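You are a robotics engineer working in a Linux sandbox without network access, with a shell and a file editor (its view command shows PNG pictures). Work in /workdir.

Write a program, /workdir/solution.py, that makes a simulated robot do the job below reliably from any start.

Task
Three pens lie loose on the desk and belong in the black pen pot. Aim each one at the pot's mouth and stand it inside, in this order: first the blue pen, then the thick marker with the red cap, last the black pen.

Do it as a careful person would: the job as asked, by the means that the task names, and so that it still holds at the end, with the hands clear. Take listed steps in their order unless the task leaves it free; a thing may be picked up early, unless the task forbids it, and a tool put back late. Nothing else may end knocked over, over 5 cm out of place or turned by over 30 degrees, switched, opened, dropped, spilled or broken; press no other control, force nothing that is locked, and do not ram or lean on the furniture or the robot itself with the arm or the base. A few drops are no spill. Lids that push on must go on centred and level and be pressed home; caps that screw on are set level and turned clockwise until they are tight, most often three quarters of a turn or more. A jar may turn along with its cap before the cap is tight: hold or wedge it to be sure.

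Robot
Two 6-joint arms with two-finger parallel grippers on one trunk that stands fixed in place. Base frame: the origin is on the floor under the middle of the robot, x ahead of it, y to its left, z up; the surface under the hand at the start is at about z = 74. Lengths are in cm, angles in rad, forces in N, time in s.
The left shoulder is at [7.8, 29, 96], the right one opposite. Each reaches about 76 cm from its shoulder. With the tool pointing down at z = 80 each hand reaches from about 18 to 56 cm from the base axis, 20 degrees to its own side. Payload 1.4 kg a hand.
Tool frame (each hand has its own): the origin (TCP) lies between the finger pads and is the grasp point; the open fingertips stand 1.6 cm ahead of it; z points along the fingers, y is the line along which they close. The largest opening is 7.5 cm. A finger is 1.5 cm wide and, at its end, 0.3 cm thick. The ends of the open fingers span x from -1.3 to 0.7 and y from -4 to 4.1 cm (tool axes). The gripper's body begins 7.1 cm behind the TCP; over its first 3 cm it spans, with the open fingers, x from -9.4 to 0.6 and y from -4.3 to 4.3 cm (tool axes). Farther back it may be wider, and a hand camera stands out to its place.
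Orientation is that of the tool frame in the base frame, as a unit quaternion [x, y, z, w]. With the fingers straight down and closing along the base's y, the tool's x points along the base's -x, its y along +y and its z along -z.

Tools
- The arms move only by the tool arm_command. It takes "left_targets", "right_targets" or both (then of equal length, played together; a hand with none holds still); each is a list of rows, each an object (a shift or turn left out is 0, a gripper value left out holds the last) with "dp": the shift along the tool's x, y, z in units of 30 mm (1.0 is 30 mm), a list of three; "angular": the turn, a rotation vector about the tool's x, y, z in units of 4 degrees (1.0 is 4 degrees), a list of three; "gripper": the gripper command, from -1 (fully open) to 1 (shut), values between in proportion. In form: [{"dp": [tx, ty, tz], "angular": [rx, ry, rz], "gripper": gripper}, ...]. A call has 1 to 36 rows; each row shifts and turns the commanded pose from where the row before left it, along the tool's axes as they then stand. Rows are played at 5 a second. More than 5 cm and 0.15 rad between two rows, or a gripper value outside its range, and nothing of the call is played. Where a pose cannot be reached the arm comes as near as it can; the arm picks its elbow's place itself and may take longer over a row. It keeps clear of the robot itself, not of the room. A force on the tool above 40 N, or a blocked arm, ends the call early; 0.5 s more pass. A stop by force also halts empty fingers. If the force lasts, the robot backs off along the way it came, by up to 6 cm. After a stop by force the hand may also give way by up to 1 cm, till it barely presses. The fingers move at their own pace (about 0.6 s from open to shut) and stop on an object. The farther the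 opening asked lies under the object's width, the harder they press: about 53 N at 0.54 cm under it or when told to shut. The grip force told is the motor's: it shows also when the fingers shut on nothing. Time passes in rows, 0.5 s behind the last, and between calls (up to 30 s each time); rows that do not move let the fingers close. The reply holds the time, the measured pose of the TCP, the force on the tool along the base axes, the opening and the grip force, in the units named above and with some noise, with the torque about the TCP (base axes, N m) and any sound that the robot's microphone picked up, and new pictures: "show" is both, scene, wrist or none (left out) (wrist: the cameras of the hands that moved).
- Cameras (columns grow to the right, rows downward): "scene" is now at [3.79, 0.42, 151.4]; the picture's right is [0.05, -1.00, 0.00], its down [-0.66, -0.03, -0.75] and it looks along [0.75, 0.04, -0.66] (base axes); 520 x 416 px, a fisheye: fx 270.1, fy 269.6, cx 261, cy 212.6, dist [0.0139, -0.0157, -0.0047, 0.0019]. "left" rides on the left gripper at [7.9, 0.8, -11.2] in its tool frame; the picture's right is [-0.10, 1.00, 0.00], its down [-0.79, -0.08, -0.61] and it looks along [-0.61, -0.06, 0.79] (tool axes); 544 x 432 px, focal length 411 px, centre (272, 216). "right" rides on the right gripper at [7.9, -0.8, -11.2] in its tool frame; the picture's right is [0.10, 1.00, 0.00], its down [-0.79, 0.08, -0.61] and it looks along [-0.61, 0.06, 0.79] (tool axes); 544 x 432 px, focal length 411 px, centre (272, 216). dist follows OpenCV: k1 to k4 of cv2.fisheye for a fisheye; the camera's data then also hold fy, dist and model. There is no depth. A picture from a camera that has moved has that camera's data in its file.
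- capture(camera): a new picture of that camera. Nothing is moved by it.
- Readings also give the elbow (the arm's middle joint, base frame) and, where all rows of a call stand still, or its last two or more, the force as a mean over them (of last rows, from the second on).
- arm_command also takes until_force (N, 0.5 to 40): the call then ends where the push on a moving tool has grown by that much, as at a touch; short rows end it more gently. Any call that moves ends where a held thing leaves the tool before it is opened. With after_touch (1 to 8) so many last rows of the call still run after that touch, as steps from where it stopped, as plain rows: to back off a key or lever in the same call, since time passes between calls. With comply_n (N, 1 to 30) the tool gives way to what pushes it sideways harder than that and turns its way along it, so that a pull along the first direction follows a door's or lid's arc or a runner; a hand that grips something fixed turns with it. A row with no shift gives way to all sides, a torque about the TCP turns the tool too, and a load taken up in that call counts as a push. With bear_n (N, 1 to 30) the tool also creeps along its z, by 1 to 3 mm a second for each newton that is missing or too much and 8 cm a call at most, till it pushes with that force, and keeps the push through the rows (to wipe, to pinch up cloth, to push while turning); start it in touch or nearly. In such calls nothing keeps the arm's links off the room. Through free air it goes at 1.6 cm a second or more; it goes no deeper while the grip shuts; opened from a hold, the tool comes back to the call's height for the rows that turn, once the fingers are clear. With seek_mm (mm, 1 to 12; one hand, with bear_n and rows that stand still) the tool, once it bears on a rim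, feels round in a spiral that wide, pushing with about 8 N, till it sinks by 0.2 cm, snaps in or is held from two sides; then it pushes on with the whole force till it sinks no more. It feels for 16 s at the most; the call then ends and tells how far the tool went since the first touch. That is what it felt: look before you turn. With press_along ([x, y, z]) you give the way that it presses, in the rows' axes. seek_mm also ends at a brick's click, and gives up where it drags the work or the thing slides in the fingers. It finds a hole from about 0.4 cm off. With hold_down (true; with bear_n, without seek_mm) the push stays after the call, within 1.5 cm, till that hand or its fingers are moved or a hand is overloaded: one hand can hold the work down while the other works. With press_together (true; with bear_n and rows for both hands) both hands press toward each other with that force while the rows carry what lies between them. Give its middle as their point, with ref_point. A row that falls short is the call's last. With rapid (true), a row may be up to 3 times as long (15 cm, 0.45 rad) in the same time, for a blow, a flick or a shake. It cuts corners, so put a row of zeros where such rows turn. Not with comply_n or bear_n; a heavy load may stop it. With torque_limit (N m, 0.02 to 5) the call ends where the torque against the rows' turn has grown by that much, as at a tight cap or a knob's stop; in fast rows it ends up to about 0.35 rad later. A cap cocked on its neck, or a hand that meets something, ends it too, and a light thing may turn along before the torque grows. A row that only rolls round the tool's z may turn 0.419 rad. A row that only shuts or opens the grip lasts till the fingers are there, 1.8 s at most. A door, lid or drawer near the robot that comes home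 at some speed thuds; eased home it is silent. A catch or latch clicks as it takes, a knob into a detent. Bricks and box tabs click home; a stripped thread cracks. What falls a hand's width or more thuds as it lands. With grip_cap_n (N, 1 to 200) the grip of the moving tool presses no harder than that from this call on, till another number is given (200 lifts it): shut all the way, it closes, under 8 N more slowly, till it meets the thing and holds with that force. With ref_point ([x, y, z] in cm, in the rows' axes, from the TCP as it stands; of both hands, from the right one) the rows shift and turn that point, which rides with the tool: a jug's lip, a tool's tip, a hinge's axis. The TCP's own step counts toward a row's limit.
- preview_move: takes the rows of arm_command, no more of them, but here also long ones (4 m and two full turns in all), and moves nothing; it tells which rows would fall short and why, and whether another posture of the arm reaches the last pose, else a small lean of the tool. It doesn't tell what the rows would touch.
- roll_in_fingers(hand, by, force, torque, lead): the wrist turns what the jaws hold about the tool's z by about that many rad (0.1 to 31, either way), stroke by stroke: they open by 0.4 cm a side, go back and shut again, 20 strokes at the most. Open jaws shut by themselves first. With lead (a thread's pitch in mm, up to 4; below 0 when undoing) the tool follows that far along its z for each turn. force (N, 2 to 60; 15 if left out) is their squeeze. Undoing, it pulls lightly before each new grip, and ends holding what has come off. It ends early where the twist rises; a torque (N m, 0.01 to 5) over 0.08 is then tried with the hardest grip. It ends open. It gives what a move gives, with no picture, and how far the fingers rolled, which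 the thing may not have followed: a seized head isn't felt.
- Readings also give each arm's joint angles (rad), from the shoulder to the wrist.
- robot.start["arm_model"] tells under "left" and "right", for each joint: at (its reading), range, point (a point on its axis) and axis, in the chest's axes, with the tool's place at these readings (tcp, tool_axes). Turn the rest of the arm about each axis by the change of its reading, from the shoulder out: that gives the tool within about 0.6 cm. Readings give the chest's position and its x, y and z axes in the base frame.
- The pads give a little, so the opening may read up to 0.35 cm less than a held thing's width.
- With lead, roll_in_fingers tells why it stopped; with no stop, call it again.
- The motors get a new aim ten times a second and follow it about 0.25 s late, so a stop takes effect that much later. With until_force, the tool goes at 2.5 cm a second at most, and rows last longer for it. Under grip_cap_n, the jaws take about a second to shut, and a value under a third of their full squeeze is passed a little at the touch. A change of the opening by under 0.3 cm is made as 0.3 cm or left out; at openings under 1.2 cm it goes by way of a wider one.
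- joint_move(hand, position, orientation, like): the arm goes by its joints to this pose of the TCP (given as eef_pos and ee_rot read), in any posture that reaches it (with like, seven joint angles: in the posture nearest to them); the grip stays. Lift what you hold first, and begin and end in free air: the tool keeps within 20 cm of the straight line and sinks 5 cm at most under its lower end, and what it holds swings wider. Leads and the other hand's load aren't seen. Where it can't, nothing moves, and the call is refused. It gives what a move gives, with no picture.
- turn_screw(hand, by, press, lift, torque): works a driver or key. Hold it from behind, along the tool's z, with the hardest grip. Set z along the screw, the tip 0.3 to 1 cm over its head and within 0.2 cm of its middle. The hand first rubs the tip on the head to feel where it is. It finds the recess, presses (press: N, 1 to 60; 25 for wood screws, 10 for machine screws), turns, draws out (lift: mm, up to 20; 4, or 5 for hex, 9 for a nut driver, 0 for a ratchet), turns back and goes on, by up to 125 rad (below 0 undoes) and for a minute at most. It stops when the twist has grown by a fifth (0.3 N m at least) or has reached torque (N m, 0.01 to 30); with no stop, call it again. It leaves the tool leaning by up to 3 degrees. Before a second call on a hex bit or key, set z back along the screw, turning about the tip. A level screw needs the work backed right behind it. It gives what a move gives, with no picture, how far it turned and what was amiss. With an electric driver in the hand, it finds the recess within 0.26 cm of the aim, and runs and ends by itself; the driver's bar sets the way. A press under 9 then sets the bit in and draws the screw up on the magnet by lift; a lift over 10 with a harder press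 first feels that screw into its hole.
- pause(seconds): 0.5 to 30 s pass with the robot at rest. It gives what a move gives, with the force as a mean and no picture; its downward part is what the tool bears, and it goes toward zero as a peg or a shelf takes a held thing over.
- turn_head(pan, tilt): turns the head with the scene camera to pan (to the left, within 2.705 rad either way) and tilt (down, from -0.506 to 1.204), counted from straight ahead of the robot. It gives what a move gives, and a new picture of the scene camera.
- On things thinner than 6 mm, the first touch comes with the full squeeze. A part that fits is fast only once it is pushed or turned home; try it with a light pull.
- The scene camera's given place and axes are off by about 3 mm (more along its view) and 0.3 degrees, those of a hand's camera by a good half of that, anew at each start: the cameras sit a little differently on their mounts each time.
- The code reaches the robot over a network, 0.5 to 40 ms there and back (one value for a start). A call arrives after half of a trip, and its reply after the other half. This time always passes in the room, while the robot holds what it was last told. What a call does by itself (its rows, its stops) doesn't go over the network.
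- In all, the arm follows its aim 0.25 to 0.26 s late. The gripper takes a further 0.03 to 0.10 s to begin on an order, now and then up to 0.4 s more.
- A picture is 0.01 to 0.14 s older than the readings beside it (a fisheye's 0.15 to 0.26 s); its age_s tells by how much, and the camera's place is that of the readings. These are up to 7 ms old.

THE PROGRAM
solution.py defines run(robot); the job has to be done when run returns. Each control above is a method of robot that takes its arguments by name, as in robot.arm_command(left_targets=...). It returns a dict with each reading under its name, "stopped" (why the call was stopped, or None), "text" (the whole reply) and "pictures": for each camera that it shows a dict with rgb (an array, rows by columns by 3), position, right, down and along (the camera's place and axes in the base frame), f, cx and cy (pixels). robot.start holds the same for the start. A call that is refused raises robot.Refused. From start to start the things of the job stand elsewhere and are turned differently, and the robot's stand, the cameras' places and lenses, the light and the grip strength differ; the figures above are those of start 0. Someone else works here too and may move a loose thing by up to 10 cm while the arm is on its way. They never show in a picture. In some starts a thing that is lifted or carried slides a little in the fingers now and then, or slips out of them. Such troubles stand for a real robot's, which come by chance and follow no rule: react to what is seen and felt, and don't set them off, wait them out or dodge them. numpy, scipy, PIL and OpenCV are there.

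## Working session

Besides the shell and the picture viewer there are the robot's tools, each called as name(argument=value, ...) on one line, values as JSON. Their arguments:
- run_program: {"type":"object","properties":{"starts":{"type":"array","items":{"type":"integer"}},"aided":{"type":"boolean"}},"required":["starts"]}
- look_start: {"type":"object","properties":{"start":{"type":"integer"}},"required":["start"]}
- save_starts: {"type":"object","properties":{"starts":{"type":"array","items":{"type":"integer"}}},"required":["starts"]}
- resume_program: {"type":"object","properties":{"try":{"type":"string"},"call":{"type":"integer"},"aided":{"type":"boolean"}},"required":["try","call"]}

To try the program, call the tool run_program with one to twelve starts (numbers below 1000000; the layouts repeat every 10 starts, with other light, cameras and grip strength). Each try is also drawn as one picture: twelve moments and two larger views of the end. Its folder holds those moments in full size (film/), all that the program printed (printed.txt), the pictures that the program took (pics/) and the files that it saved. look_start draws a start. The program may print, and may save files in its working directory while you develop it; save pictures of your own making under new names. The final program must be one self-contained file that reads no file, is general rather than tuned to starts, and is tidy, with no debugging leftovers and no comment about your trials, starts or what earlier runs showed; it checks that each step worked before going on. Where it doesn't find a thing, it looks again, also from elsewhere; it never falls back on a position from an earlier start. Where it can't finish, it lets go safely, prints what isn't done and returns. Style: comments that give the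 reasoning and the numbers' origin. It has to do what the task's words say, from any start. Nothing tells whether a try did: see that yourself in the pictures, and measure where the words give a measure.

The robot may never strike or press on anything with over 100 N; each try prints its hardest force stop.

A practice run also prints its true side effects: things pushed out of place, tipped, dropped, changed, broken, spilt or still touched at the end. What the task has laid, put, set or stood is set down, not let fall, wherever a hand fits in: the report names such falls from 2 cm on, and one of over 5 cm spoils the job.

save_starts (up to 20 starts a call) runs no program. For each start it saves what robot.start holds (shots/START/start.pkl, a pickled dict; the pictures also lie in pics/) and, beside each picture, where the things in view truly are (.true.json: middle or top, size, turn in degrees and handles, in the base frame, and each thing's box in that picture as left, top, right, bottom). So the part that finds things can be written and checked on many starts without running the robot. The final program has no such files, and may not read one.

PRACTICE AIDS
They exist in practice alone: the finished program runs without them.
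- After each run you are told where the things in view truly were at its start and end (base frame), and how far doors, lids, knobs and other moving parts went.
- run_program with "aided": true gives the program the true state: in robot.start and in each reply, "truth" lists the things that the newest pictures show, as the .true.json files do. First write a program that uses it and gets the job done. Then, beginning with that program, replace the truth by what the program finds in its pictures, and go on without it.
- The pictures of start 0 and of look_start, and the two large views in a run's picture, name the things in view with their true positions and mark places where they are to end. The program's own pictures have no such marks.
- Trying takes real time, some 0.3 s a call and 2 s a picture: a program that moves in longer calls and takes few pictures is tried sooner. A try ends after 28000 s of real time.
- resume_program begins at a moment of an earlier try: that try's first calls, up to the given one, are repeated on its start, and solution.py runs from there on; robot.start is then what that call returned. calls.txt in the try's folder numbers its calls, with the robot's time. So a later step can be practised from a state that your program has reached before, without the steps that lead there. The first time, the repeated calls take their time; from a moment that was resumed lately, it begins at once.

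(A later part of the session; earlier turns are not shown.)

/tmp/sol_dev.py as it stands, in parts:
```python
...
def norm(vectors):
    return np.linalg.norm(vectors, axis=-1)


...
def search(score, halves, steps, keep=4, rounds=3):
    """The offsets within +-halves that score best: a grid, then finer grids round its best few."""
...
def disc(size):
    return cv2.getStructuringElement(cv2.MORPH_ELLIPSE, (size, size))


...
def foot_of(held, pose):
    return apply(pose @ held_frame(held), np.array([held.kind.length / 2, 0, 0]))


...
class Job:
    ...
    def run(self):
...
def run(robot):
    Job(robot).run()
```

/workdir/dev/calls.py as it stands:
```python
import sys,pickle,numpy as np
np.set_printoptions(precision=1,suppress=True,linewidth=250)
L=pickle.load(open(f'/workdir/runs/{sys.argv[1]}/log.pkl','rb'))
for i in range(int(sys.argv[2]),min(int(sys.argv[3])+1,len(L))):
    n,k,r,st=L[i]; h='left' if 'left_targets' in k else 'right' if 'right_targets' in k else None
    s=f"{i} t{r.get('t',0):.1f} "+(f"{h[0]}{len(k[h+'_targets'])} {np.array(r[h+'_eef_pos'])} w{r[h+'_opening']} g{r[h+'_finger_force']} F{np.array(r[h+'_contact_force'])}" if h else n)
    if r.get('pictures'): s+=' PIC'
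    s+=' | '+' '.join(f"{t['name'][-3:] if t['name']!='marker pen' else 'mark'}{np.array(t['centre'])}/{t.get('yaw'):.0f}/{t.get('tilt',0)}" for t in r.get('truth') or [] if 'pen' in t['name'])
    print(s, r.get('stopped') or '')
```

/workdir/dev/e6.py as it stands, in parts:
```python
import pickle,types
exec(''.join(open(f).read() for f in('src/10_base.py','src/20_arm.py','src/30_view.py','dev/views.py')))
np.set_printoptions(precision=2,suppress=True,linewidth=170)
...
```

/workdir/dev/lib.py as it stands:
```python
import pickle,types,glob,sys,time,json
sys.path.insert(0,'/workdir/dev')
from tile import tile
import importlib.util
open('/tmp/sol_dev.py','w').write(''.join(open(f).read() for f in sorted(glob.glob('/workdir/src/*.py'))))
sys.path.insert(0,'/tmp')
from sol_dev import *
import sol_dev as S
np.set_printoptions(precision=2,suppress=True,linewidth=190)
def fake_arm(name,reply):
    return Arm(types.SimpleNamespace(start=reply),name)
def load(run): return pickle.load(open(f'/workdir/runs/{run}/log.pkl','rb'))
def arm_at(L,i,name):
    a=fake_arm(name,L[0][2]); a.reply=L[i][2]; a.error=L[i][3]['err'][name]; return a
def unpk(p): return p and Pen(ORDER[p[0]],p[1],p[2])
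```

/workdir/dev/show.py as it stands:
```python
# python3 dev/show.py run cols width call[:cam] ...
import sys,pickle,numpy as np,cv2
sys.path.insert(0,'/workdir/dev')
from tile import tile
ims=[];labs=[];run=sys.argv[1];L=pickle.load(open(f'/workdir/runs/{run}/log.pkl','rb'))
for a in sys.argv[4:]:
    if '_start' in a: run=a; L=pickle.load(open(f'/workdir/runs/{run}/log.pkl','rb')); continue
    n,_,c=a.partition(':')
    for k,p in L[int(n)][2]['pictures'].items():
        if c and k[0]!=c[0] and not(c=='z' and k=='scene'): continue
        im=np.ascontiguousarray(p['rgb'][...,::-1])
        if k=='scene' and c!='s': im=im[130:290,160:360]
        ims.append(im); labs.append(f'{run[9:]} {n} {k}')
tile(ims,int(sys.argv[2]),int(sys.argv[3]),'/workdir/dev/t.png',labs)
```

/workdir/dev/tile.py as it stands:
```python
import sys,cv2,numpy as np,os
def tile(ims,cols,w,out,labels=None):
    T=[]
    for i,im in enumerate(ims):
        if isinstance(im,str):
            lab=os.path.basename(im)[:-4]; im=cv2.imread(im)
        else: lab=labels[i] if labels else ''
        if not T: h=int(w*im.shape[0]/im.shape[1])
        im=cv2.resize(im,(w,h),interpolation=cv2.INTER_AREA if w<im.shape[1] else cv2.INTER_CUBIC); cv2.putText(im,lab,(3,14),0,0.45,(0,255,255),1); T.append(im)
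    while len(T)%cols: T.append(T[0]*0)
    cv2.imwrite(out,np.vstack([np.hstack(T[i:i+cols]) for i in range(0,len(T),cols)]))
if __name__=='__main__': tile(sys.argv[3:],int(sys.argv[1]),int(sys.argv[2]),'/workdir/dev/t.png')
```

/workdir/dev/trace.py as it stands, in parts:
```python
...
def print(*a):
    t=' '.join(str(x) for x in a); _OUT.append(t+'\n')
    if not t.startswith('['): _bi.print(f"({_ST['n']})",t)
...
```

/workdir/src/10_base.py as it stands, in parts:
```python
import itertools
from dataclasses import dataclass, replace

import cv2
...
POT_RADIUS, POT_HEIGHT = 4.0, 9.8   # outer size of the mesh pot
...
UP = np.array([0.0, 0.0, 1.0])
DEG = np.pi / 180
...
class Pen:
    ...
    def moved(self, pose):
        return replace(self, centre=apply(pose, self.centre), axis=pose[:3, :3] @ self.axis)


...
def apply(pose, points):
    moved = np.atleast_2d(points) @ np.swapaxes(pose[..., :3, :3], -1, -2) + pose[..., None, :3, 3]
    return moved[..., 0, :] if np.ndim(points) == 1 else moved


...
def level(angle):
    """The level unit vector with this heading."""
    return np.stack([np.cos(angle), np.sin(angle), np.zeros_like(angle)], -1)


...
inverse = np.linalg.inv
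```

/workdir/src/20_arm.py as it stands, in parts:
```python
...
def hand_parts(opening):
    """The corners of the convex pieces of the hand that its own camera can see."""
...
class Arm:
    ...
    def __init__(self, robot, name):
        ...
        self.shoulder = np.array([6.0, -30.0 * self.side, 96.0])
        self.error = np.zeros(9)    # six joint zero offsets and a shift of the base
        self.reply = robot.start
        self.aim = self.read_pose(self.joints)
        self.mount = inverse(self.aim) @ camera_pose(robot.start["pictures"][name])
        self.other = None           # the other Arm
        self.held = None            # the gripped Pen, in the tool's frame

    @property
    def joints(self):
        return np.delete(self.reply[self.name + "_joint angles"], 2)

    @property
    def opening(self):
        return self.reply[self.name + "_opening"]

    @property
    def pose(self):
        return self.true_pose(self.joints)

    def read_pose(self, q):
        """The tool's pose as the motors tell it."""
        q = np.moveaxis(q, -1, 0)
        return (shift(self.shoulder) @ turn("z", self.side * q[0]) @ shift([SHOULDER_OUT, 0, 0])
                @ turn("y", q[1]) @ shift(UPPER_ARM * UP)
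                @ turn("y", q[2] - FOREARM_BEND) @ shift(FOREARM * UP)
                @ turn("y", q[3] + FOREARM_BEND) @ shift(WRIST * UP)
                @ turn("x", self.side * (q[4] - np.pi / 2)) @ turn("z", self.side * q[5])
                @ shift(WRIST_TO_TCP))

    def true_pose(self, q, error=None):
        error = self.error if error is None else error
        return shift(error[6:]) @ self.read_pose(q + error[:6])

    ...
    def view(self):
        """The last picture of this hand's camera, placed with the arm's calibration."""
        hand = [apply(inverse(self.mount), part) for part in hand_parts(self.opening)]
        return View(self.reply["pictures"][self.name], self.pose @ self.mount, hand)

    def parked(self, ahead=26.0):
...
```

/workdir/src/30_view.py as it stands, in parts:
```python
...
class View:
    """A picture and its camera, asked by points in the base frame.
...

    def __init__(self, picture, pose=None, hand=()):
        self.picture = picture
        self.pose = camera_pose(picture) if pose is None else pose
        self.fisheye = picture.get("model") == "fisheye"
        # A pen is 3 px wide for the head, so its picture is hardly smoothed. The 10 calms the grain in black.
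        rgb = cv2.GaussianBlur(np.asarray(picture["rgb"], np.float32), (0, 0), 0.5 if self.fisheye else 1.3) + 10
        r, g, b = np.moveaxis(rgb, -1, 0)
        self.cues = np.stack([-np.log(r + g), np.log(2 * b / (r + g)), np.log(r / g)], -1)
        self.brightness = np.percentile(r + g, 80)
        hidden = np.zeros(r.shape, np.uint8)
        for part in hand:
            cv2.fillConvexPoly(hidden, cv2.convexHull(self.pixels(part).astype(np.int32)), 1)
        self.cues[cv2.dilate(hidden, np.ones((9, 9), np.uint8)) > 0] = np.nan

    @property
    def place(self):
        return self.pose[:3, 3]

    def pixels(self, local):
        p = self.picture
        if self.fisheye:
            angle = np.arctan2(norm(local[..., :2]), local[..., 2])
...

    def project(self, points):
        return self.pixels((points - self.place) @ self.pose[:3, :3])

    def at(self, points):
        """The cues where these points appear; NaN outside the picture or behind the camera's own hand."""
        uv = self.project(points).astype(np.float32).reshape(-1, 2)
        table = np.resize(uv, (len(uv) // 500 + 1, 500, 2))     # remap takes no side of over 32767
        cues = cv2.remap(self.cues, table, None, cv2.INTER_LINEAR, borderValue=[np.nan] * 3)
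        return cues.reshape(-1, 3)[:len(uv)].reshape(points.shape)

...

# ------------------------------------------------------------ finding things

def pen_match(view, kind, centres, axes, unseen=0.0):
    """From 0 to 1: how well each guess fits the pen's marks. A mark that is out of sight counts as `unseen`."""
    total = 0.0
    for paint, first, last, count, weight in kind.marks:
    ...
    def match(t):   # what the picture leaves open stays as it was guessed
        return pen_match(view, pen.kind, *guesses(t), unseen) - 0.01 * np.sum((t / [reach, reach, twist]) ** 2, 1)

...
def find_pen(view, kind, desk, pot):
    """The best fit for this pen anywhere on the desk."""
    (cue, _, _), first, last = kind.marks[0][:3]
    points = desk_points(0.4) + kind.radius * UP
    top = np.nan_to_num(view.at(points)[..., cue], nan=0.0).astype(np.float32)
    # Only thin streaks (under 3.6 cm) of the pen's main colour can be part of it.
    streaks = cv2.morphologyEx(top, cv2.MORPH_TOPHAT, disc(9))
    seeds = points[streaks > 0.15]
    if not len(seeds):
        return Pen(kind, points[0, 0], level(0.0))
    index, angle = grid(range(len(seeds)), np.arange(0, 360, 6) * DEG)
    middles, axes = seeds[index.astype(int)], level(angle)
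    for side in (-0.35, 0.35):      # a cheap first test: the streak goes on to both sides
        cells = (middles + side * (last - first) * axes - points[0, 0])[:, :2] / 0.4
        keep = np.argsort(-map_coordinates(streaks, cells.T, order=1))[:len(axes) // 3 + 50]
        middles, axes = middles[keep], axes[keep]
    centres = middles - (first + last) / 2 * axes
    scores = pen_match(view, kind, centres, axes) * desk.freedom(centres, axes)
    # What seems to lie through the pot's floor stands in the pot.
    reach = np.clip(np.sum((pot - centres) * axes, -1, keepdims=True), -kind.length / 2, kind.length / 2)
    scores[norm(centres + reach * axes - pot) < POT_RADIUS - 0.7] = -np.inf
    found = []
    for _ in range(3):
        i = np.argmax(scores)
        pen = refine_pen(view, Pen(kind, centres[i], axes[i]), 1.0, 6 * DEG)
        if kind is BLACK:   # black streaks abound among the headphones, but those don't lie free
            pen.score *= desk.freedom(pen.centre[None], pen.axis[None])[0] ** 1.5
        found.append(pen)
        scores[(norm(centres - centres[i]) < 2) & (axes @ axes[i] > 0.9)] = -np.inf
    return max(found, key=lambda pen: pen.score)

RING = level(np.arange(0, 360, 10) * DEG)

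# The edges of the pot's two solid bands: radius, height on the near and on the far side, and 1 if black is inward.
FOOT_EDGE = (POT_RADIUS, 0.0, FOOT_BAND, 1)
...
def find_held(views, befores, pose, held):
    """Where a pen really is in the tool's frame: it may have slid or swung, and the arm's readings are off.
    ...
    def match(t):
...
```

View /workdir/dev/t.png

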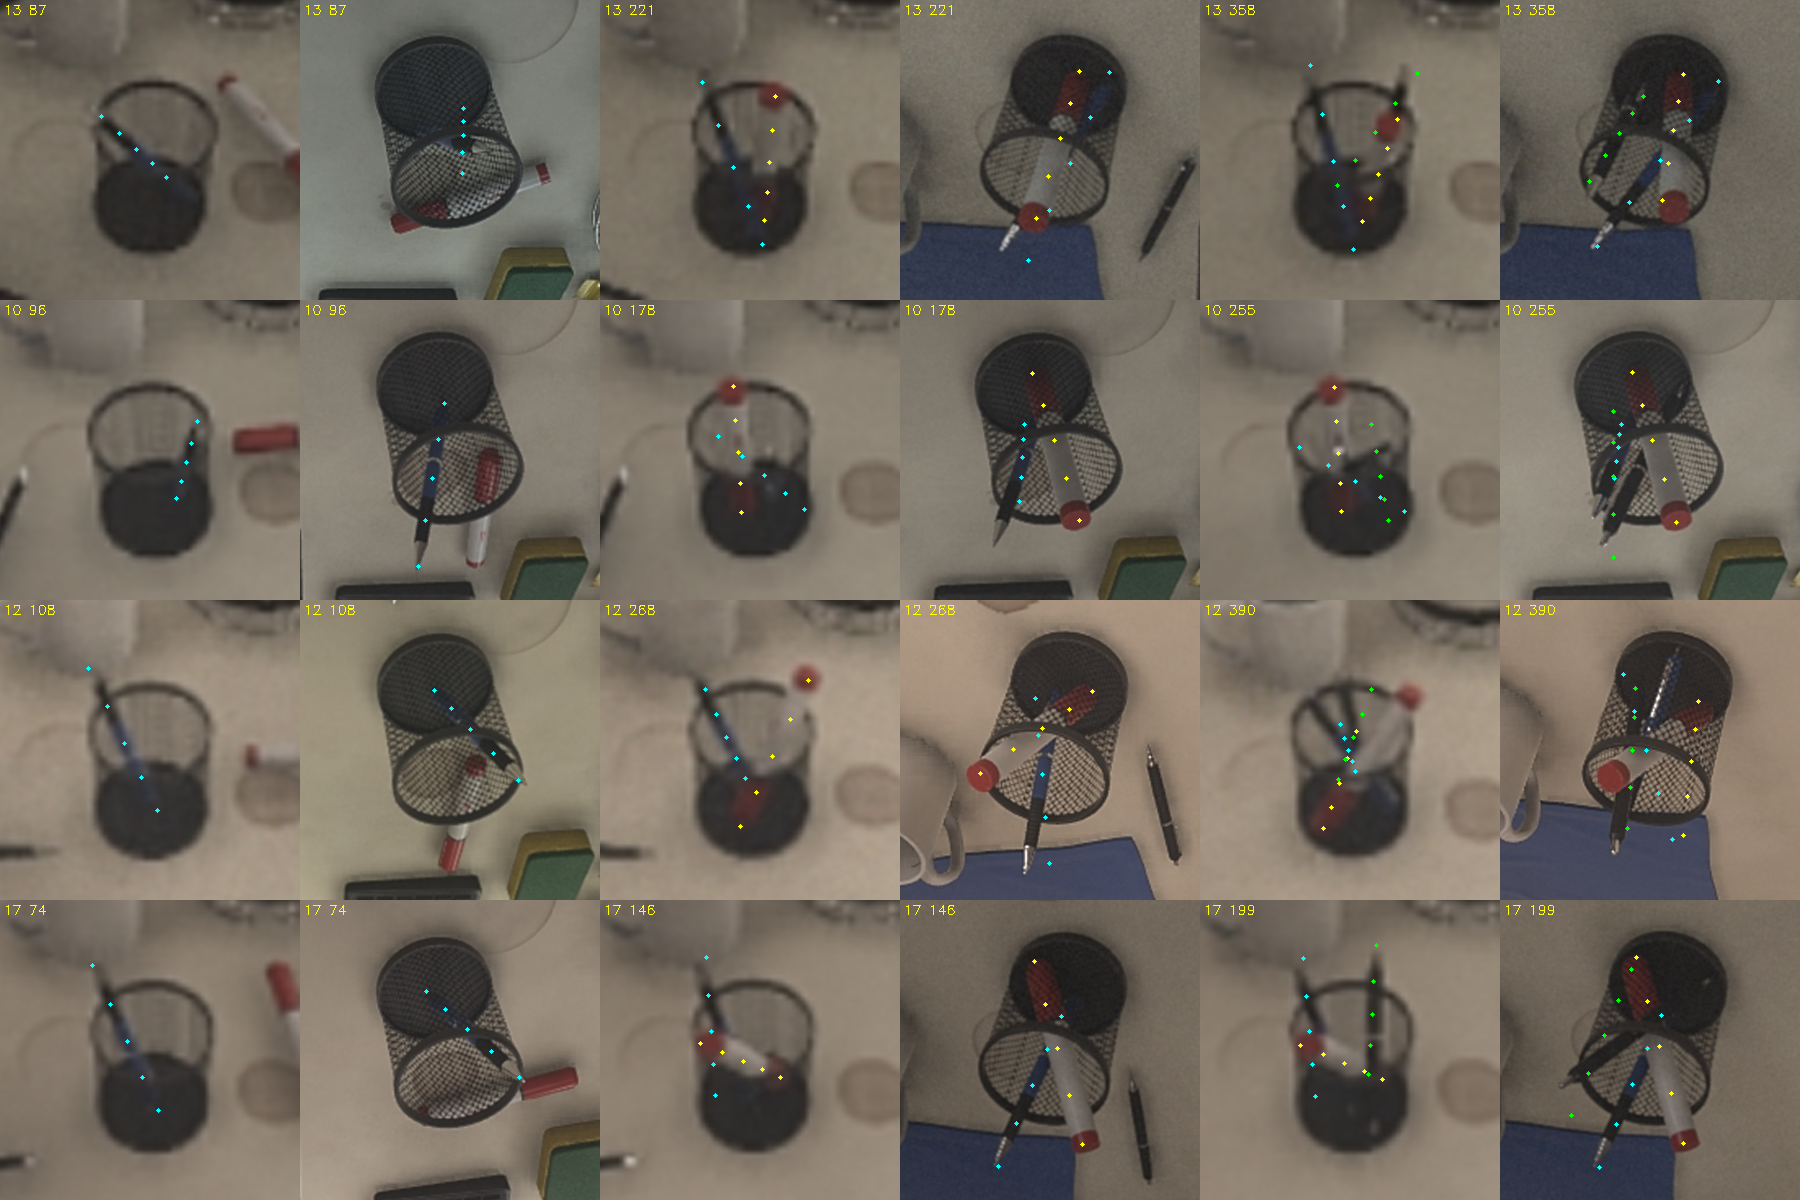

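```bash
cd /workdir; python3 dev/calls.py 007_start12 142 190 | cut -c1-250; sed -n '/^\[135 /,/^\[191 /p' runs/007_start12/trace.txt | grep -E "find_held|TEXT" | cut -c1-260
```

```text
142 t226.4 r1 [37.9  6.2 79.1] w3.71 g0.0 F[-4.2 -3.7  0.7] PIC | pen[55.4  1.9 81.1]/60/70 pot[54.2  0.1 78.9]/-90/0 mark[34.6 11.7 74.9]/-60/18 pen[50.5 13.5 74.5]/-90/0 
143 t227.8 r4 [38.3  6.5 77. ] w3.71 g0.2 F[-3.9 -3.1  2.3] | pen[55.4  1.9 81.1]/60/70 pot[54.2  0.1 78.9]/-90/0 mark[34.6 11.7 74.9]/-60/18 pen[50.5 13.5 74.5]/-90/0 
144 t228.5 r1 [38.7  6.6 77. ] w3.71 g0.0 F[-0.3 -0.6  2.7] | pen[55.4  1.9 81.1]/60/70 pot[54.2  0.1 78.9]/-90/0 mark[34.6 11.7 74.9]/-60/18 pen[50.5 13.5 74.5]/-90/0 
145 t230.3 r1 [38.5  6.5 76.7] w1.57 g25.5 F[-1.5 -0.9  1.1] | pen[55.4  1.9 81.1]/60/70 pot[54.2  0.1 78.9]/-90/0 mark[34.6 11.7 74.9]/-57/17 pen[50.5 13.5 74.5]/-90/0 
146 t232.2 r7 [37.9  5.8 80.5] w1.54 g30.9 F[ 0.   0.3 -1.6] | pen[55.4  1.9 81.1]/60/70 pot[54.2  0.1 78.9]/-90/0 mark[34.  11.1 78.5]/-57/16 pen[50.5 13.5 74.5]/-90/0 
147 t238.7 r29 [ 56.1   1.1 101.9] w1.54 g31.3 F[2.2 1.7 1.7] | pen[55.4  1.9 81.1]/60/70 pot[54.2  0.1 78.9]/-90/0 mark[55.8  2.3 98.4]/55/81 pen[50.5 13.5 74.5]/-90/0 
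148 t239.5 l1 [ 47.3  18.8 103.7] w7.49 g0.1 F[-2.  0. -1.] PIC | pen[55.4  1.9 81.1]/60/70 pot[54.2  0.1 78.9]/-90/0 mark[55.8  2.3 98.4]/55/81 pen[50.5 13.5 74.5]/-90/0 
149 t241.2 r2 [ 55.8   0.7 100.8] w1.54 g30.9 F[-1.4 -0.2 -0.4] | pen[55.4  1.9 81.1]/60/70 pot[54.2  0.1 78.9]/-90/0 mark[55.4  1.7 97.2]/52/79 pen[50.5 13.5 74.5]/-90/0 
150 t242.4 r3 [ 55.5   0.6 101.3] w1.54 g31.1 F[ 2.7  1.7 -0.4] | pen[55.4  1.9 81.1]/60/70 pot[54.2  0.1 78.9]/-90/0 mark[55.2  1.5 97.7]/52/79 pen[50.5 13.5 74.5]/-90/0 
151 t243.3 r2 [ 55.6   0.6 101.9] w1.54 g30.5 F[-0.4 -0.8 -2.1] | pen[55.4  1.9 81.1]/60/70 pot[54.2  0.1 78.9]/-90/0 mark[55.3  1.6 98.3]/53/80 pen[50.5 13.5 74.5]/-90/0 
152 t244.1 l1 [ 47.3  18.8 103.7] w7.49 g0.0 F[-2.4  0.4 -1.3] PIC | pen[55.4  1.9 81.1]/60/70 pot[54.2  0.1 78.9]/-90/0 mark[55.3  1.6 98.3]/53/80 pen[50.5 13.5 74.5]/-90/0 
153 t246.7 r8 [54.2 -0.2 96.6] w1.54 g30.3 F[ 8.6  3.8 -0.5] | pen[55.4  1.9 81.1]/60/70 pot[54.2  0.1 78.9]/-90/0 mark[54.2  0.9 93.3]/73/85 pen[50.5 13.5 74.5]/-90/0 
154 t247.7 r2 [54.1 -0.3 96.1] w1.54 g30.4 F[ 0.1  1.1 -1.4] | pen[55.4  1.9 81.1]/60/70 pot[54.2  0.1 78.9]/-90/0 mark[54.   0.7 92.9]/74/85 pen[50.5 13.5 74.5]/-90/0 
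155 t248.6 r2 [54.  -0.2 96.2] w1.54 g30.2 F[2.5 0.9 0.5] | pen[55.4  1.9 81.1]/60/70 pot[54.2  0.1 78.9]/-90/0 mark[54.   0.7 92.9]/74/85 pen[50.5 13.5 74.5]/-90/0 
156 t249.3 l1 [ 47.4  18.8 103.7] w7.49 g0.0 F[-1.4  0.3 -1. ] PIC | pen[55.4  1.9 81.1]/60/70 pot[54.2  0.1 78.9]/-90/0 mark[54.   0.7 92.8]/74/85 pen[50.5 13.5 74.5]/-90/0 
157 t250.6 r1 [54.2 -0.2 96.2] w1.54 g30.6 F[-4.5 -2.1 -0.4] | pen[55.4  1.9 81.1]/60/70 pot[54.2  0.1 78.9]/-90/0 mark[54.2  0.8 93. ]/79/86 pen[50.5 13.5 74.5]/-90/0 
158 t252.2 r5 [54.3 -0.  99.7] w1.54 g30.3 F[ 0.3 -0.1 -3.1] | pen[55.4  1.9 81.1]/60/70 pot[54.2  0.1 78.9]/-90/0 mark[54.3  0.9 96.3]/68/84 pen[50.5 13.5 74.5]/-90/0 
159 t252.9 l1 [ 47.3  18.8 103.7] w7.49 g0.0 F[-2.5  1.3 -1. ] PIC | pen[55.4  1.9 81.1]/60/70 pot[54.2  0.1 78.9]/-90/0 mark[54.3  0.9 96.3]/68/84 pen[50.5 13.5 74.5]/-90/0 
160 t255.2 r6 [ 56.5   2.8 102.9] w1.54 g30.0 F[-6.8 -3.1 -3.3] | pen[55.4  1.9 81.1]/60/70 pot[54.2  0.1 78.9]/-90/0 mark[56.   4.1 99.2]/66/79 pen[50.5 13.5 74.5]/-90/0 
161 t256.3 r3 [ 56.9   2.8 102. ] w1.54 g30.9 F[-4.3 -1.2 -1.1] | pen[55.4  1.9 81.1]/60/70 pot[54.2  0.1 78.9]/-90/0 mark[56.3  3.9 98.2]/64/78 pen[50.5 13.5 74.5]/-90/0 
162 t257.3 r2 [ 57.    2.6 101.9] w1.54 g30.8 F[ 1.1 -0.1  1.4] | pen[55.4  1.9 81.1]/60/70 pot[54.2  0.1 78.9]/-90/0 mark[56.4  3.8 98.2]/65/78 pen[50.5 13.5 74.5]/-90/0 
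163 t258.0 l1 [ 47.3  18.8 103.7] w7.49 g0.0 F[-2.2  1.5 -1.8] PIC | pen[55.4  1.9 81.1]/60/70 pot[54.2  0.1 78.9]/-90/0 mark[56.4  3.8 98.2]/65/78 pen[50.5 13.5 74.5]/-90/0 
164 t260.8 r8 [55.8  1.6 95. ] w1.54 g30.6 F[2.3 2.7 0.9] | pen[55.4  1.9 81.1]/60/70 pot[54.2  0.1 78.9]/-90/0 mark[55.2  2.6 91.2]/60/77 pen[50.5 13.5 74.5]/-90/0 
165 t261.7 r2 [55.9  1.6 95. ] w1.54 g29.8 F[ 4.1  2.7 -0.3] | pen[55.4  1.9 81.1]/60/70 pot[54.2  0.1 78.9]/-90/0 mark[55.3  2.6 91.3]/61/77 pen[50.5 13.5 74.5]/-90/0 
166 t262.7 r2 [55.7  1.6 95.3] w1.54 g30.5 F[ 0.   0.4 -2.4] | pen[55.4  1.9 81.1]/60/70 pot[54.2  0.1 78.9]/-90/0 mark[55.2  2.5 91.6]/61/77 pen[50.5 13.5 74.5]/-90/0 
167 t263.4 l1 [ 47.3  18.8 103.7] w7.49 g0.0 F[-0.3  0.7  0.7] PIC | pen[55.4  1.9 81.1]/60/70 pot[54.2  0.1 78.9]/-90/0 mark[55.2  2.5 91.6]/61/77 pen[50.5 13.5 74.5]/-90/0 
168 t264.6 r1 [55.8  1.8 95.5] w1.54 g30.5 F[5.1 2.5 0.9] | pen[55.4  1.9 81.1]/60/70 pot[54.2  0.1 78.9]/-90/0 mark[55.4  2.6 91.7]/63/77 pen[50.5 13.5 74.5]/-90/0 
169 t266.4 r5 [ 56.    1.8 100.9] w0.0 g37.4 F[1.8 0.7 0.1] | pen[55.4  1.9 81.1]/60/70 pot[54.2  0.1 78.9]/-90/0 mark[44.4 11.5 74.8]/-69/54 pen[50.7 13.3 74.4]/-94/36 stopped in row 5 (right hand): the held thing left the tool; the commanded pose i
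170 t270.5 r17 [ 25.6 -32.1 100.7] w0.0 g37.2 F[3.2 0.  1. ] | pen[55.4  1.9 81.1]/60/70 pot[54.2  0.1 78.9]/-90/0 mark[44.4 11.5 74.8]/-69/54 pen[50.7 13.3 74.4]/-94/36 
171 t271.6 r1 [ 25.5 -32.2 100.8] w7.46 g0.1 F[0.7 1.3 0.7] | pen[55.4  1.9 81.1]/60/70 pot[54.2  0.1 78.9]/-90/0 mark[44.4 11.5 74.8]/-69/54 pen[50.7 13.3 74.4]/-94/36 
172 t275.3 l15 [25.6 30.8 99.8] w7.49 g0.2 F[2.5 0.4 2. ] | pen[55.4  1.9 81.1]/60/70 pot[54.2  0.1 78.9]/-90/0 mark[44.4 11.5 74.8]/-69/54 pen[50.7 13.3 74.4]/-94/36 
173 t0.0 capture PIC | pen[55.4  1.9 81.1]/60/70 pot[54.2  0.1 78.9]/-90/0 mark[44.4 11.5 74.8]/-69/54 pen[50.7 13.3 74.4]/-94/36 
174 t281.2 l14 [41.9 14.9 83.9] w7.49 g0.1 F[-4.   2.5  0.4] | pen[55.4  1.9 81.1]/60/70 pot[54.2  0.1 78.9]/-90/0 mark[44.4 11.5 74.8]/-69/54 pen[50.7 13.3 74.4]/-94/36 
175 t282.0 l1 [41.9 14.9 83.9] w7.49 g0.0 F[-3.7  2.3 -0.2] PIC | pen[55.4  1.9 81.1]/60/70 pot[54.2  0.1 78.9]/-90/0 mark[44.4 11.5 74.8]/-69/54 pen[50.7 13.3 74.4]/-94/36 
176 t283.0 l1 [41.9 14.9 83.9] w3.81 g0.1 F[-2.4  1.4  0.2] | pen[55.4  1.9 81.1]/60/70 pot[54.2  0.1 78.9]/-90/0 mark[44.4 11.5 74.8]/-69/54 pen[50.7 13.3 74.4]/-94/36 
177 t285.0 l7 [44.  13.6 78.9] w3.81 g0.0 F[-3.7  1.8  0.8] | pen[55.4  1.9 81.1]/60/70 pot[54.2  0.1 78.9]/-90/0 mark[44.4 11.5 74.8]/-69/54 pen[50.7 13.3 74.4]/-94/36 
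178 t285.7 l1 [44.  13.6 78.9] w3.81 g0.1 F[-3.8  2.1  0.3] PIC | pen[55.4  1.9 81.1]/60/70 pot[54.2  0.1 78.9]/-90/0 mark[44.4 11.5 74.8]/-69/54 pen[50.7 13.3 74.4]/-94/36 
179 t287.1 l4 [44.5 13.1 76.9] w3.81 g0.1 F[-1.   1.3  1.2] | pen[55.4  1.9 81.1]/60/70 pot[54.2  0.1 78.9]/-90/0 mark[44.4 11.5 74.8]/-69/54 pen[50.7 13.3 74.4]/-94/36 
180 t287.8 l1 [44.2 13.3 76.5] w3.81 g0.0 F[ 1.3 -0.7  1.6] | pen[55.4  1.9 81.1]/60/70 pot[54.2  0.1 78.9]/-90/0 mark[44.4 11.5 74.8]/-69/54 pen[50.7 13.3 74.4]/-94/36 
181 t288.6 l1 [44.1 13.4 76.1] w3.81 g0.2 F[ 0.5 -0.1  1.2] | pen[55.4  1.9 81.1]/60/70 pot[54.2  0.1 78.9]/-90/0 mark[44.4 11.5 74.8]/-69/54 pen[50.7 13.3 74.4]/-94/36 
182 t289.3 l1 [44.  13.4 75.9] w3.81 g0.1 F[-0.7  0.   2.3] | pen[55.4  1.9 81.1]/60/70 pot[54.2  0.1 78.9]/-90/0 mark[44.4 11.5 74.8]/-69/54 pen[50.7 13.3 74.4]/-94/36 
183 t290.1 l1 [44.  13.4 75.6] w3.81 g0.1 F[0.3 1.4 1.2] | pen[55.4  1.9 81.1]/60/70 pot[54.2  0.1 78.9]/-90/0 mark[44.4 11.5 74.8]/-69/54 pen[50.7 13.3 74.4]/-94/36 
184 t290.8 l1 [44.  13.5 75.5] w3.81 g0.1 F[ 0.9 -1.4  3.9] | pen[55.4  1.9 81.1]/60/70 pot[54.2  0.1 78.9]/-90/0 mark[44.4 11.5 74.8]/-69/54 pen[50.7 13.3 74.4]/-94/36 
185 t291.6 l1 [44.  13.5 75.5] w3.81 g0.1 F[ 1.4 -1.6  6.2] | pen[55.4  1.9 81.1]/60/70 pot[54.2  0.1 78.9]/-90/0 mark[44.4 11.5 74.8]/-69/54 pen[50.7 13.3 74.4]/-94/36 
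186 t293.3 l1 [43.5 13.4 75.5] w1.6 g25.9 F[ 3.4 -2.3  5.6] | pen[55.4  1.9 81.1]/60/70 pot[54.2  0.1 78.9]/-90/0 mark[44.  11.4 74.8]/-68/36 pen[50.7 13.3 74.4]/-94/36 
187 t295.4 l7 [42.8 13.8 78.6] w0.0 g4.2 F[ 1.4 -0.7 -2.2] | pen[55.4  1.9 81.1]/60/70 pot[54.2  0.1 78.9]/-90/0 mark[43.1 12.1 74.8]/-70/36 pen[50.7 13.3 74.4]/-94/36 stopped in row 7 (left hand): the held thing left the tool; the commanded pose is 
188 t297.3 l7 [41.9 14.2 82.8] w0.0 g4.5 F[-1.   0.8 -1.7] | pen[55.4  1.9 81.1]/60/70 pot[54.2  0.1 78.9]/-90/0 mark[43.1 12.1 74.8]/-70/36 pen[50.7 13.3 74.4]/-94/36 
189 t300.8 l14 [26.  31.1 99.6] w0.0 g4.5 F[ 3.1 -0.4  2.2] | pen[55.4  1.9 81.1]/60/70 pot[54.2  0.1 78.9]/-90/0 mark[43.1 12.1 74.8]/-70/36 pen[50.7 13.3 74.4]/-94/36 
190 t301.9 l1 [25.8 31.1 99.6] w7.49 g0.1 F[2.9 0.3 1.2] | pen[55.4  1.9 81.1]/60/70 pot[54.2  0.1 78.9]/-90/0 mark[43.1 12.1 74.8]/-70/36 pen[50.7 13.3 74.4]/-94/36 
[148 t240] find_held  -> <marke [ 4.68 -0.12  2.84] [-0.96 -0.   -0.28] s0.43> was <marke [4.5  0.   2.06] [-0.97 -0.   -0.26] s0.76>| est [55.97  2.63 97.95] tilt 83 true-est [-0.17 -0.33  0.45] yaw 55.0 tilt 81 z [91.6, 105.2] pot [54.55  0.73]
[152 t244] find_held  -> <marke [ 4.55 -0.25  3.37] [-0.98 -0.   -0.2 ] s0.42> was <marke [ 4.68 -0.12  2.84] [-0.96 -0.   -0.28] s0.43>| est [55.83  2.2  97.82] tilt 77 true-est [-0.53 -0.6   0.48] yaw 53.0 tilt 80 z [91.5, 105.1] pot [54.56  0.75]
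[156 t249] find_held  -> <marke [ 5.   -0.56  2.91] [-0.98 -0.   -0.22] s0.39> was <marke [ 4.55 -0.25  3.37] [-0.98 -0.   -0.2 ] s0.42>| est [54.42  1.06 92.04] tilt 84 true-est [-0.42 -0.36  0.76] yaw 74.0 tilt 85 z [86.0, 99.7] pot [54.57  0.75]
[159 t253] find_held  -> <marke [4.42 0.19 2.89] [-0.97 -0.   -0.22] s0.35> was <marke [ 5.   -0.56  2.91] [-0.98 -0.   -0.22] s0.39>| est [54.31  1.91 96.16] tilt 83 true-est [-0.01 -1.01  0.14] yaw 68.0 tilt 84 z [89.5, 103.2] pot [54.58  0.78]
[163 t258] find_held  -> <marke [4.42 0.19 2.85] [-0.97 -0.   -0.24] s0.47> was <marke [4.42 0.19 2.89] [-0.97 -0.   -0.22] s0.35>| est [56.3   4.38 98.07] tilt 78 true-est [ 0.1  -0.58  0.13] yaw 65.0 tilt 78 z [91.4, 105.0] pot [54.61  0.8 ]
[167 t263] find_held  -> <marke [ 4.96 -0.38  2.92] [-0.96 -0.   -0.27] s0.45> was <marke [4.42 0.19 2.85] [-0.97 -0.   -0.24] s0.47>| est [55.47  2.83 90.9 ] tilt 78 true-est [-0.27 -0.33  0.7 ] yaw 61.0 tilt 77 z [84.8, 98.4] pot [54.55  0.67]
[169 t266] TEXT ['heard: thud', 'stopped in row 5 (right hand): the held thing left the tool; the commanded pose is now the measured one']
[187 t295] TEXT ['stopped in row 7 (left hand): the held thing left the tool; the commanded pose is now the measured one']
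```

```bash
cd /workdir; grep -h "find_held" runs/007_*/trace.txt | python3 -c "
import sys,re,numpy as np
rows=[]
for l in sys.stdin:
    m=re.search(r'-> <(\w+) +\[(.*?)\] \[(.*?)\] s(.*?)> was <\w+ +\[(.*?)\] \[(.*?)\].*est \[(.*?)\] tilt.*true-est \[(.*?)\]',l)
    if not m: print(l); continue
    f=lambda s:np.array(s.split(),float)
    rows.append((m[1],float(m[4]),f(m[7])[2],f(m[8])))
for k in('blue','marke','black'):
  for lo,hi in((94,110),(90.5,94),(80,90.5)):
    R=[r for r in rows if r[0]==k and lo<=r[2]<hi]
    if R: print(k,lo,len(R),np.percentile([r[1] for r in R],[0,10,50,100]).round(2),np.percentile([np.linalg.norm(r[3][:2]) for r in R],[50,90,100]).round(2))
"
```

```text
blue 94 36 [0.57 0.66 0.74 0.8 ] [0.46 0.67 1.38]
blue 90.5 18 [0.55 0.62 0.74 0.76] [0.48 0.63 1.46]
blue 80 12 [0.59 0.64 0.71 0.76] [0.47 0.69 1.42]
marke 94 45 [0.3  0.4  0.56 0.72] [0.59 0.96 1.68]
marke 90.5 27 [0.32 0.38 0.61 0.7 ] [0.69 0.98 1.59]
marke 80 15 [0.24 0.28 0.55 0.61] [0.68 1.25 1.65]
black 94 18 [0.43 0.5  0.72 0.78] [0.38 0.53 2.35]
black 90.5 8 [0.39 0.43 0.66 0.77] [0.52 1.16 1.17]
black 80 5 [0.36 0.38 0.65 0.67] [0.48 1.46 1.74]
```

```bash
cd /workdir; python3 - <<'E'
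import re
def sub(f,a,b):
    s=open(f).read(); assert s.count(a)==1,(f,a,s.count(a)); open(f,'w').write(s.replace(a,b))
V='src/30_view.py'
sub(V,'''    def __init__(self, picture, pose=None, hand=()):
''','''    def __init__(self, picture, pose=None):
''')
sub(V,'''        hidden = np.zeros(r.shape, np.uint8)
        for part in hand:
            cv2.fillConvexPoly(hidden, cv2.convexHull(self.pixels(part).astype(np.int32)), 1)
        self.cues[cv2.dilate(hidden, np.ones((9, 9), np.uint8)) > 0] = np.nan

    @property
    def place(self):
        return self.pose[:3, 3]

    def pixels(self, local):
        p = self.picture
''','''
    @property
    def place(self):
        return self.pose[:3, 3]

    def without(self, bodies, margin=0):
        """This view with convex bodies, each given by its corners, and some pixels round them blanked out."""
        hidden = np.zeros(self.cues.shape[:2], np.uint8)
        for corners in bodies:
            cv2.fillConvexPoly(hidden, cv2.convexHull(self.project(corners).round().astype(np.int32)), 1)
        view = copy(self)
        view.cues = self.cues.copy()
        view.cues[cv2.dilate(hidden, disc(2 * margin + 1)) > 0] = np.nan
        return view

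    def project(self, points):
        p, local = self.picture, (points - self.place) @ self.pose[:3, :3]
''')
sub(V,'''    def project(self, points):
        return self.pixels((points - self.place) @ self.pose[:3, :3])

    def at(self, points):
        """The cues where these points appear; NaN outside the picture or behind the camera's own hand."""''','''    def at(self, points):
        """The cues where these points appear; NaN outside the picture and where it is blanked out."""''')
sub(V,'''    """The best fit for this pen anywhere on the desk."""
''','''    """The best fit for this pen anywhere on the desk."""
    # A pen in the pot can look just like one that lies behind it. Leaning across the
    # pot it ends 12 cm high and 5.4 cm from the middle; upright, 14.6 cm high.
    view = view.without([np.concatenate([pot + radius * RING + height * UP for radius, height in
                                         ((POT_RADIUS, 0.0), (5.4, 12.0), (POT_RADIUS, 14.6))])])
''')
sub(V,'''    # What seems to lie through the pot's floor stands in the pot.
    reach = np.clip(np.sum((pot - centres) * axes, -1, keepdims=True), -kind.length / 2, kind.length / 2)
    scores[norm(centres + reach * axes - pot) < POT_RADIUS - 0.7] = -np.inf
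''','')
sub(V,'''RING = level(np.arange(0, 360, 10) * DEG)

''','')
sub(V,'''# ------------------------------------------------------------ finding things
''','''# ------------------------------------------------------------ finding things

RING = level(np.arange(0, 360, 10) * DEG)

''')
sub('src/10_base.py','import itertools\n','import itertools\nfrom copy import copy\n')
sub('src/20_arm.py','''        hand = [apply(inverse(self.mount), part) for part in hand_parts(self.opening)]
        return View(self.reply["pictures"][self.name], self.pose @ self.mount, hand)
''','''        view = View(self.reply["pictures"][self.name], self.pose @ self.mount)
        return view.without([apply(self.pose, part) for part in hand_parts(self.opening)], margin=4)
''')
sub('src/20_arm.py','''placed with the arm's calibration."""''','''placed with the arm's calibration, less the hand itself."""''')
E
cat > dev/e23.py <<'E'
# replay find_held sequences
from lib import *
import re
from multiprocessing import Pool
def one(run):
    L=load(run[5:]); out=[]; held=None
    for line in open(run+'/trace.txt'):
        m=re.match(r'\[(\d+) t\d+\] (\w+) (\w*)',line)
        if not m: continue
        n=int(m[1])
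        if m[2]=='sight': nb,other=n,m[3]
        if m[2]=='pick': held=None
        if m[2]=='find_held':
            name='left' if other=='right' else 'right'
            st=L[n][3]; first=held is None
            if first: held=unpk(st['held'][name])
            o=arm_at(L,n,other); views=[View(L[n][2]['pictures']['scene']),o.view()]
            o.reply=L[nb][2]; bef=[View(L[nb][2]['pictures']['scene']),o.view()]
            a=arm_at(L,n,name); t0=time.time()
            new=find_held(views,bef,a.pose,held); dt=time.time()-t0
            jump=foot_of(new,np.eye(4))-foot_of(held,np.eye(4)); held=new
            T=L[n][2].get('truth'); e=np.zeros(3)
            if T:
                p=held.moved(a.pose); pot=[t for t in T if t['name']=='pen pot'][0]
                t=min([t for t in T if t['name'] in('pen','marker pen')],key=lambda t:norm(t['centre']-p.centre))
                e=t['centre']-p.centre-np.r_[(pot['centre']-st['pot'])[:2],0]
            out.append((run[9:],n,held.kind.name[:5],first,held.score,e,jump,dt))
    return out
if __name__=='__main__':
    R=sum(Pool(2).map(one,sorted(glob.glob(f'runs/{sys.argv[1]}_*'))),[])
    for r in R:
        if r[4]<0.35 or norm(r[5][:2])>0.8 or (not r[3] and norm(r[6][1:])>0.8): print(*r[:4],'%.2f'%r[4],r[5],r[6])
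    print(len(R),'err',np.percentile([norm(r[5][:2]) for r in R],[50,90,100]),'z',np.percentile([r[5][2] for r in R],[0,10,50,90,100]),'jump',np.percentile([norm(r[6][1:]) for r in R if not r[3]],[50,90,100]),'dt',np.mean([r[7] for r in R]))
E
time python3 dev/e23.py 007
```

```text
start10 238 black False 0.66 [ 0.31 -0.04 -0.96] [-0.58  0.31 -0.78]
start11 176 marke False 0.42 [ 0.59  0.67 -0.34] [-0.96 -0.56 -0.05]
start12 248 marke False 0.60 [0.9  0.28 0.28] [ 0.06 -0.31 -0.16]
start13 152 marke False 0.69 [ 0.27 -0.07 -0.04] [ 0.03 -0.06 -0.83]
start13 261 black False 0.45 [-0.89 -1.48  0.63] [ 0.02  1.44 -0.02]
start13 263 black False 0.47 [-0.3  -0.24  0.85] [ 0.24 -1.5   0.41]
start13 278 black False 0.36 [ 0.35  1.09 -1.24] [-1.88 -1.37 -0.34]
start13 280 black False 0.43 [ 0.7   1.75 -1.63] [-0.21 -0.81  0.04]
start13 283 black False 0.52 [-0.14 -0.05  0.04] [1.34 1.87 0.74]
start13 337 black False 0.47 [-0.91 -1.55  0.6 ] [0.19 1.5  0.05]
start13 345 black False 0.40 [-0.85 -1.31  1.08] [ 0.34 -0.06  0.68]
start14 131 marke False 0.57 [0.23 0.5  0.  ] [ 0.43 -0.06 -0.94]
start18 96 marke False 0.36 [-0.18  0.88  1.09] [ 0.74 -0.13  0.15]
start18 99 marke False 0.33 [0.25 0.06 0.36] [-0.89  0.81 -0.74]
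start18 109 marke False 0.25 [-0.38  1.79 -0.41] [-0.79 -1.62 -1.34]
start18 111 marke False 0.39 [0.09 0.42 0.54] [1.08 1.44 1.78]
start18 114 marke False 0.42 [-0.15  0.9   0.85] [ 0.18 -0.81  0.12]
start18 117 marke False 0.31 [ 0.31  0.06 -0.11] [-0.73  0.88 -1.21]
start18 119 marke False 0.34 [ 0.19 -0.04  0.37] [0.31 0.06 1.09]
start18 121 marke False 0.35 [-0.21  0.88  0.86] [ 0.56 -0.69  0.02]
start18 133 marke False 0.25 [ 0.28 -0.6  -0.35] [-0.96  1.06  0.29]
start19 161 marke False 0.33 [ 0.21 -0.49  0.05] [-0.39 -0.06  0.01]
184 err [0.31 0.58 1.88] z [-1.63 -0.28  0.3   0.75  1.22] jump [0.32 0.81 2.29] dt 0.1874928681746773
real	0m21.584s
user	0m37.069s
sys	0m3.179s
```

```bash
cd /workdir; python3 dev/show.py 007_start18 4 480 96 109 007_start13 261 278 007_start19 161 007_start11 176; grep -E "plan_entry" runs/007_start18/trace.txt | sed -n 5,14p | cut -c1-150
```

```text
[76 t123] plan_entry right@[ 26.02 -31.97  99.89] w7.51 -> <entry [52.02 -4.55 74.3 ] b28 l8 c1.68> 
[76 t123] plan_entry left@[ 26.04  31.9  100.12] w7.51 -> <entry [52.02 -3.75 74.3 ] b-51 l8 c1.55> 
[90 t147] plan_entry right@[ 56.07 -22.19  78.63] w1.9 -> <entry [52.   -4.55 74.3 ] b28 l8 c1.68> 
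[92 t156] plan_entry right@[ 54.76  -3.35 103.33] w1.9 -> <entry [51.94 -4.44 74.3 ] b28 l8 c1.52> 
[111 t175] plan_entry right@[ 53.04  -4.01 101.25] w1.87 -> <entry [52.01 -4.5  74.3 ] b28 l8 c1.51> 
[119 t186] plan_entry right@[ 53.26  -2.61 101.2 ] w1.87 -> <entry [51.96 -4.6  74.3 ] b28 l8 c1.51> 
[155 t225] plan_entry right@[ 25.91 -32.04  99.63] w7.51 -> <entry [52.23 -4.42 74.3 ] b28 l8 c1.29> 
[155 t225] plan_entry left@[ 25.97  31.99 100.11] w7.51 -> <entry [52.62 -3.62 74.3 ] b-51 l4 c1.26> 
[159 t237] plan_entry right@[ 26.33 -31.96 100.05] w7.51 -> <entry [52.23 -4.42 74.3 ] b28 l8 c1.29> 
[159 t237] plan_entry left@[ 25.97  31.99 100.11] w7.51 -> <entry [52.62 -3.62 74.3 ] b-51 l4 c1.26> 
```

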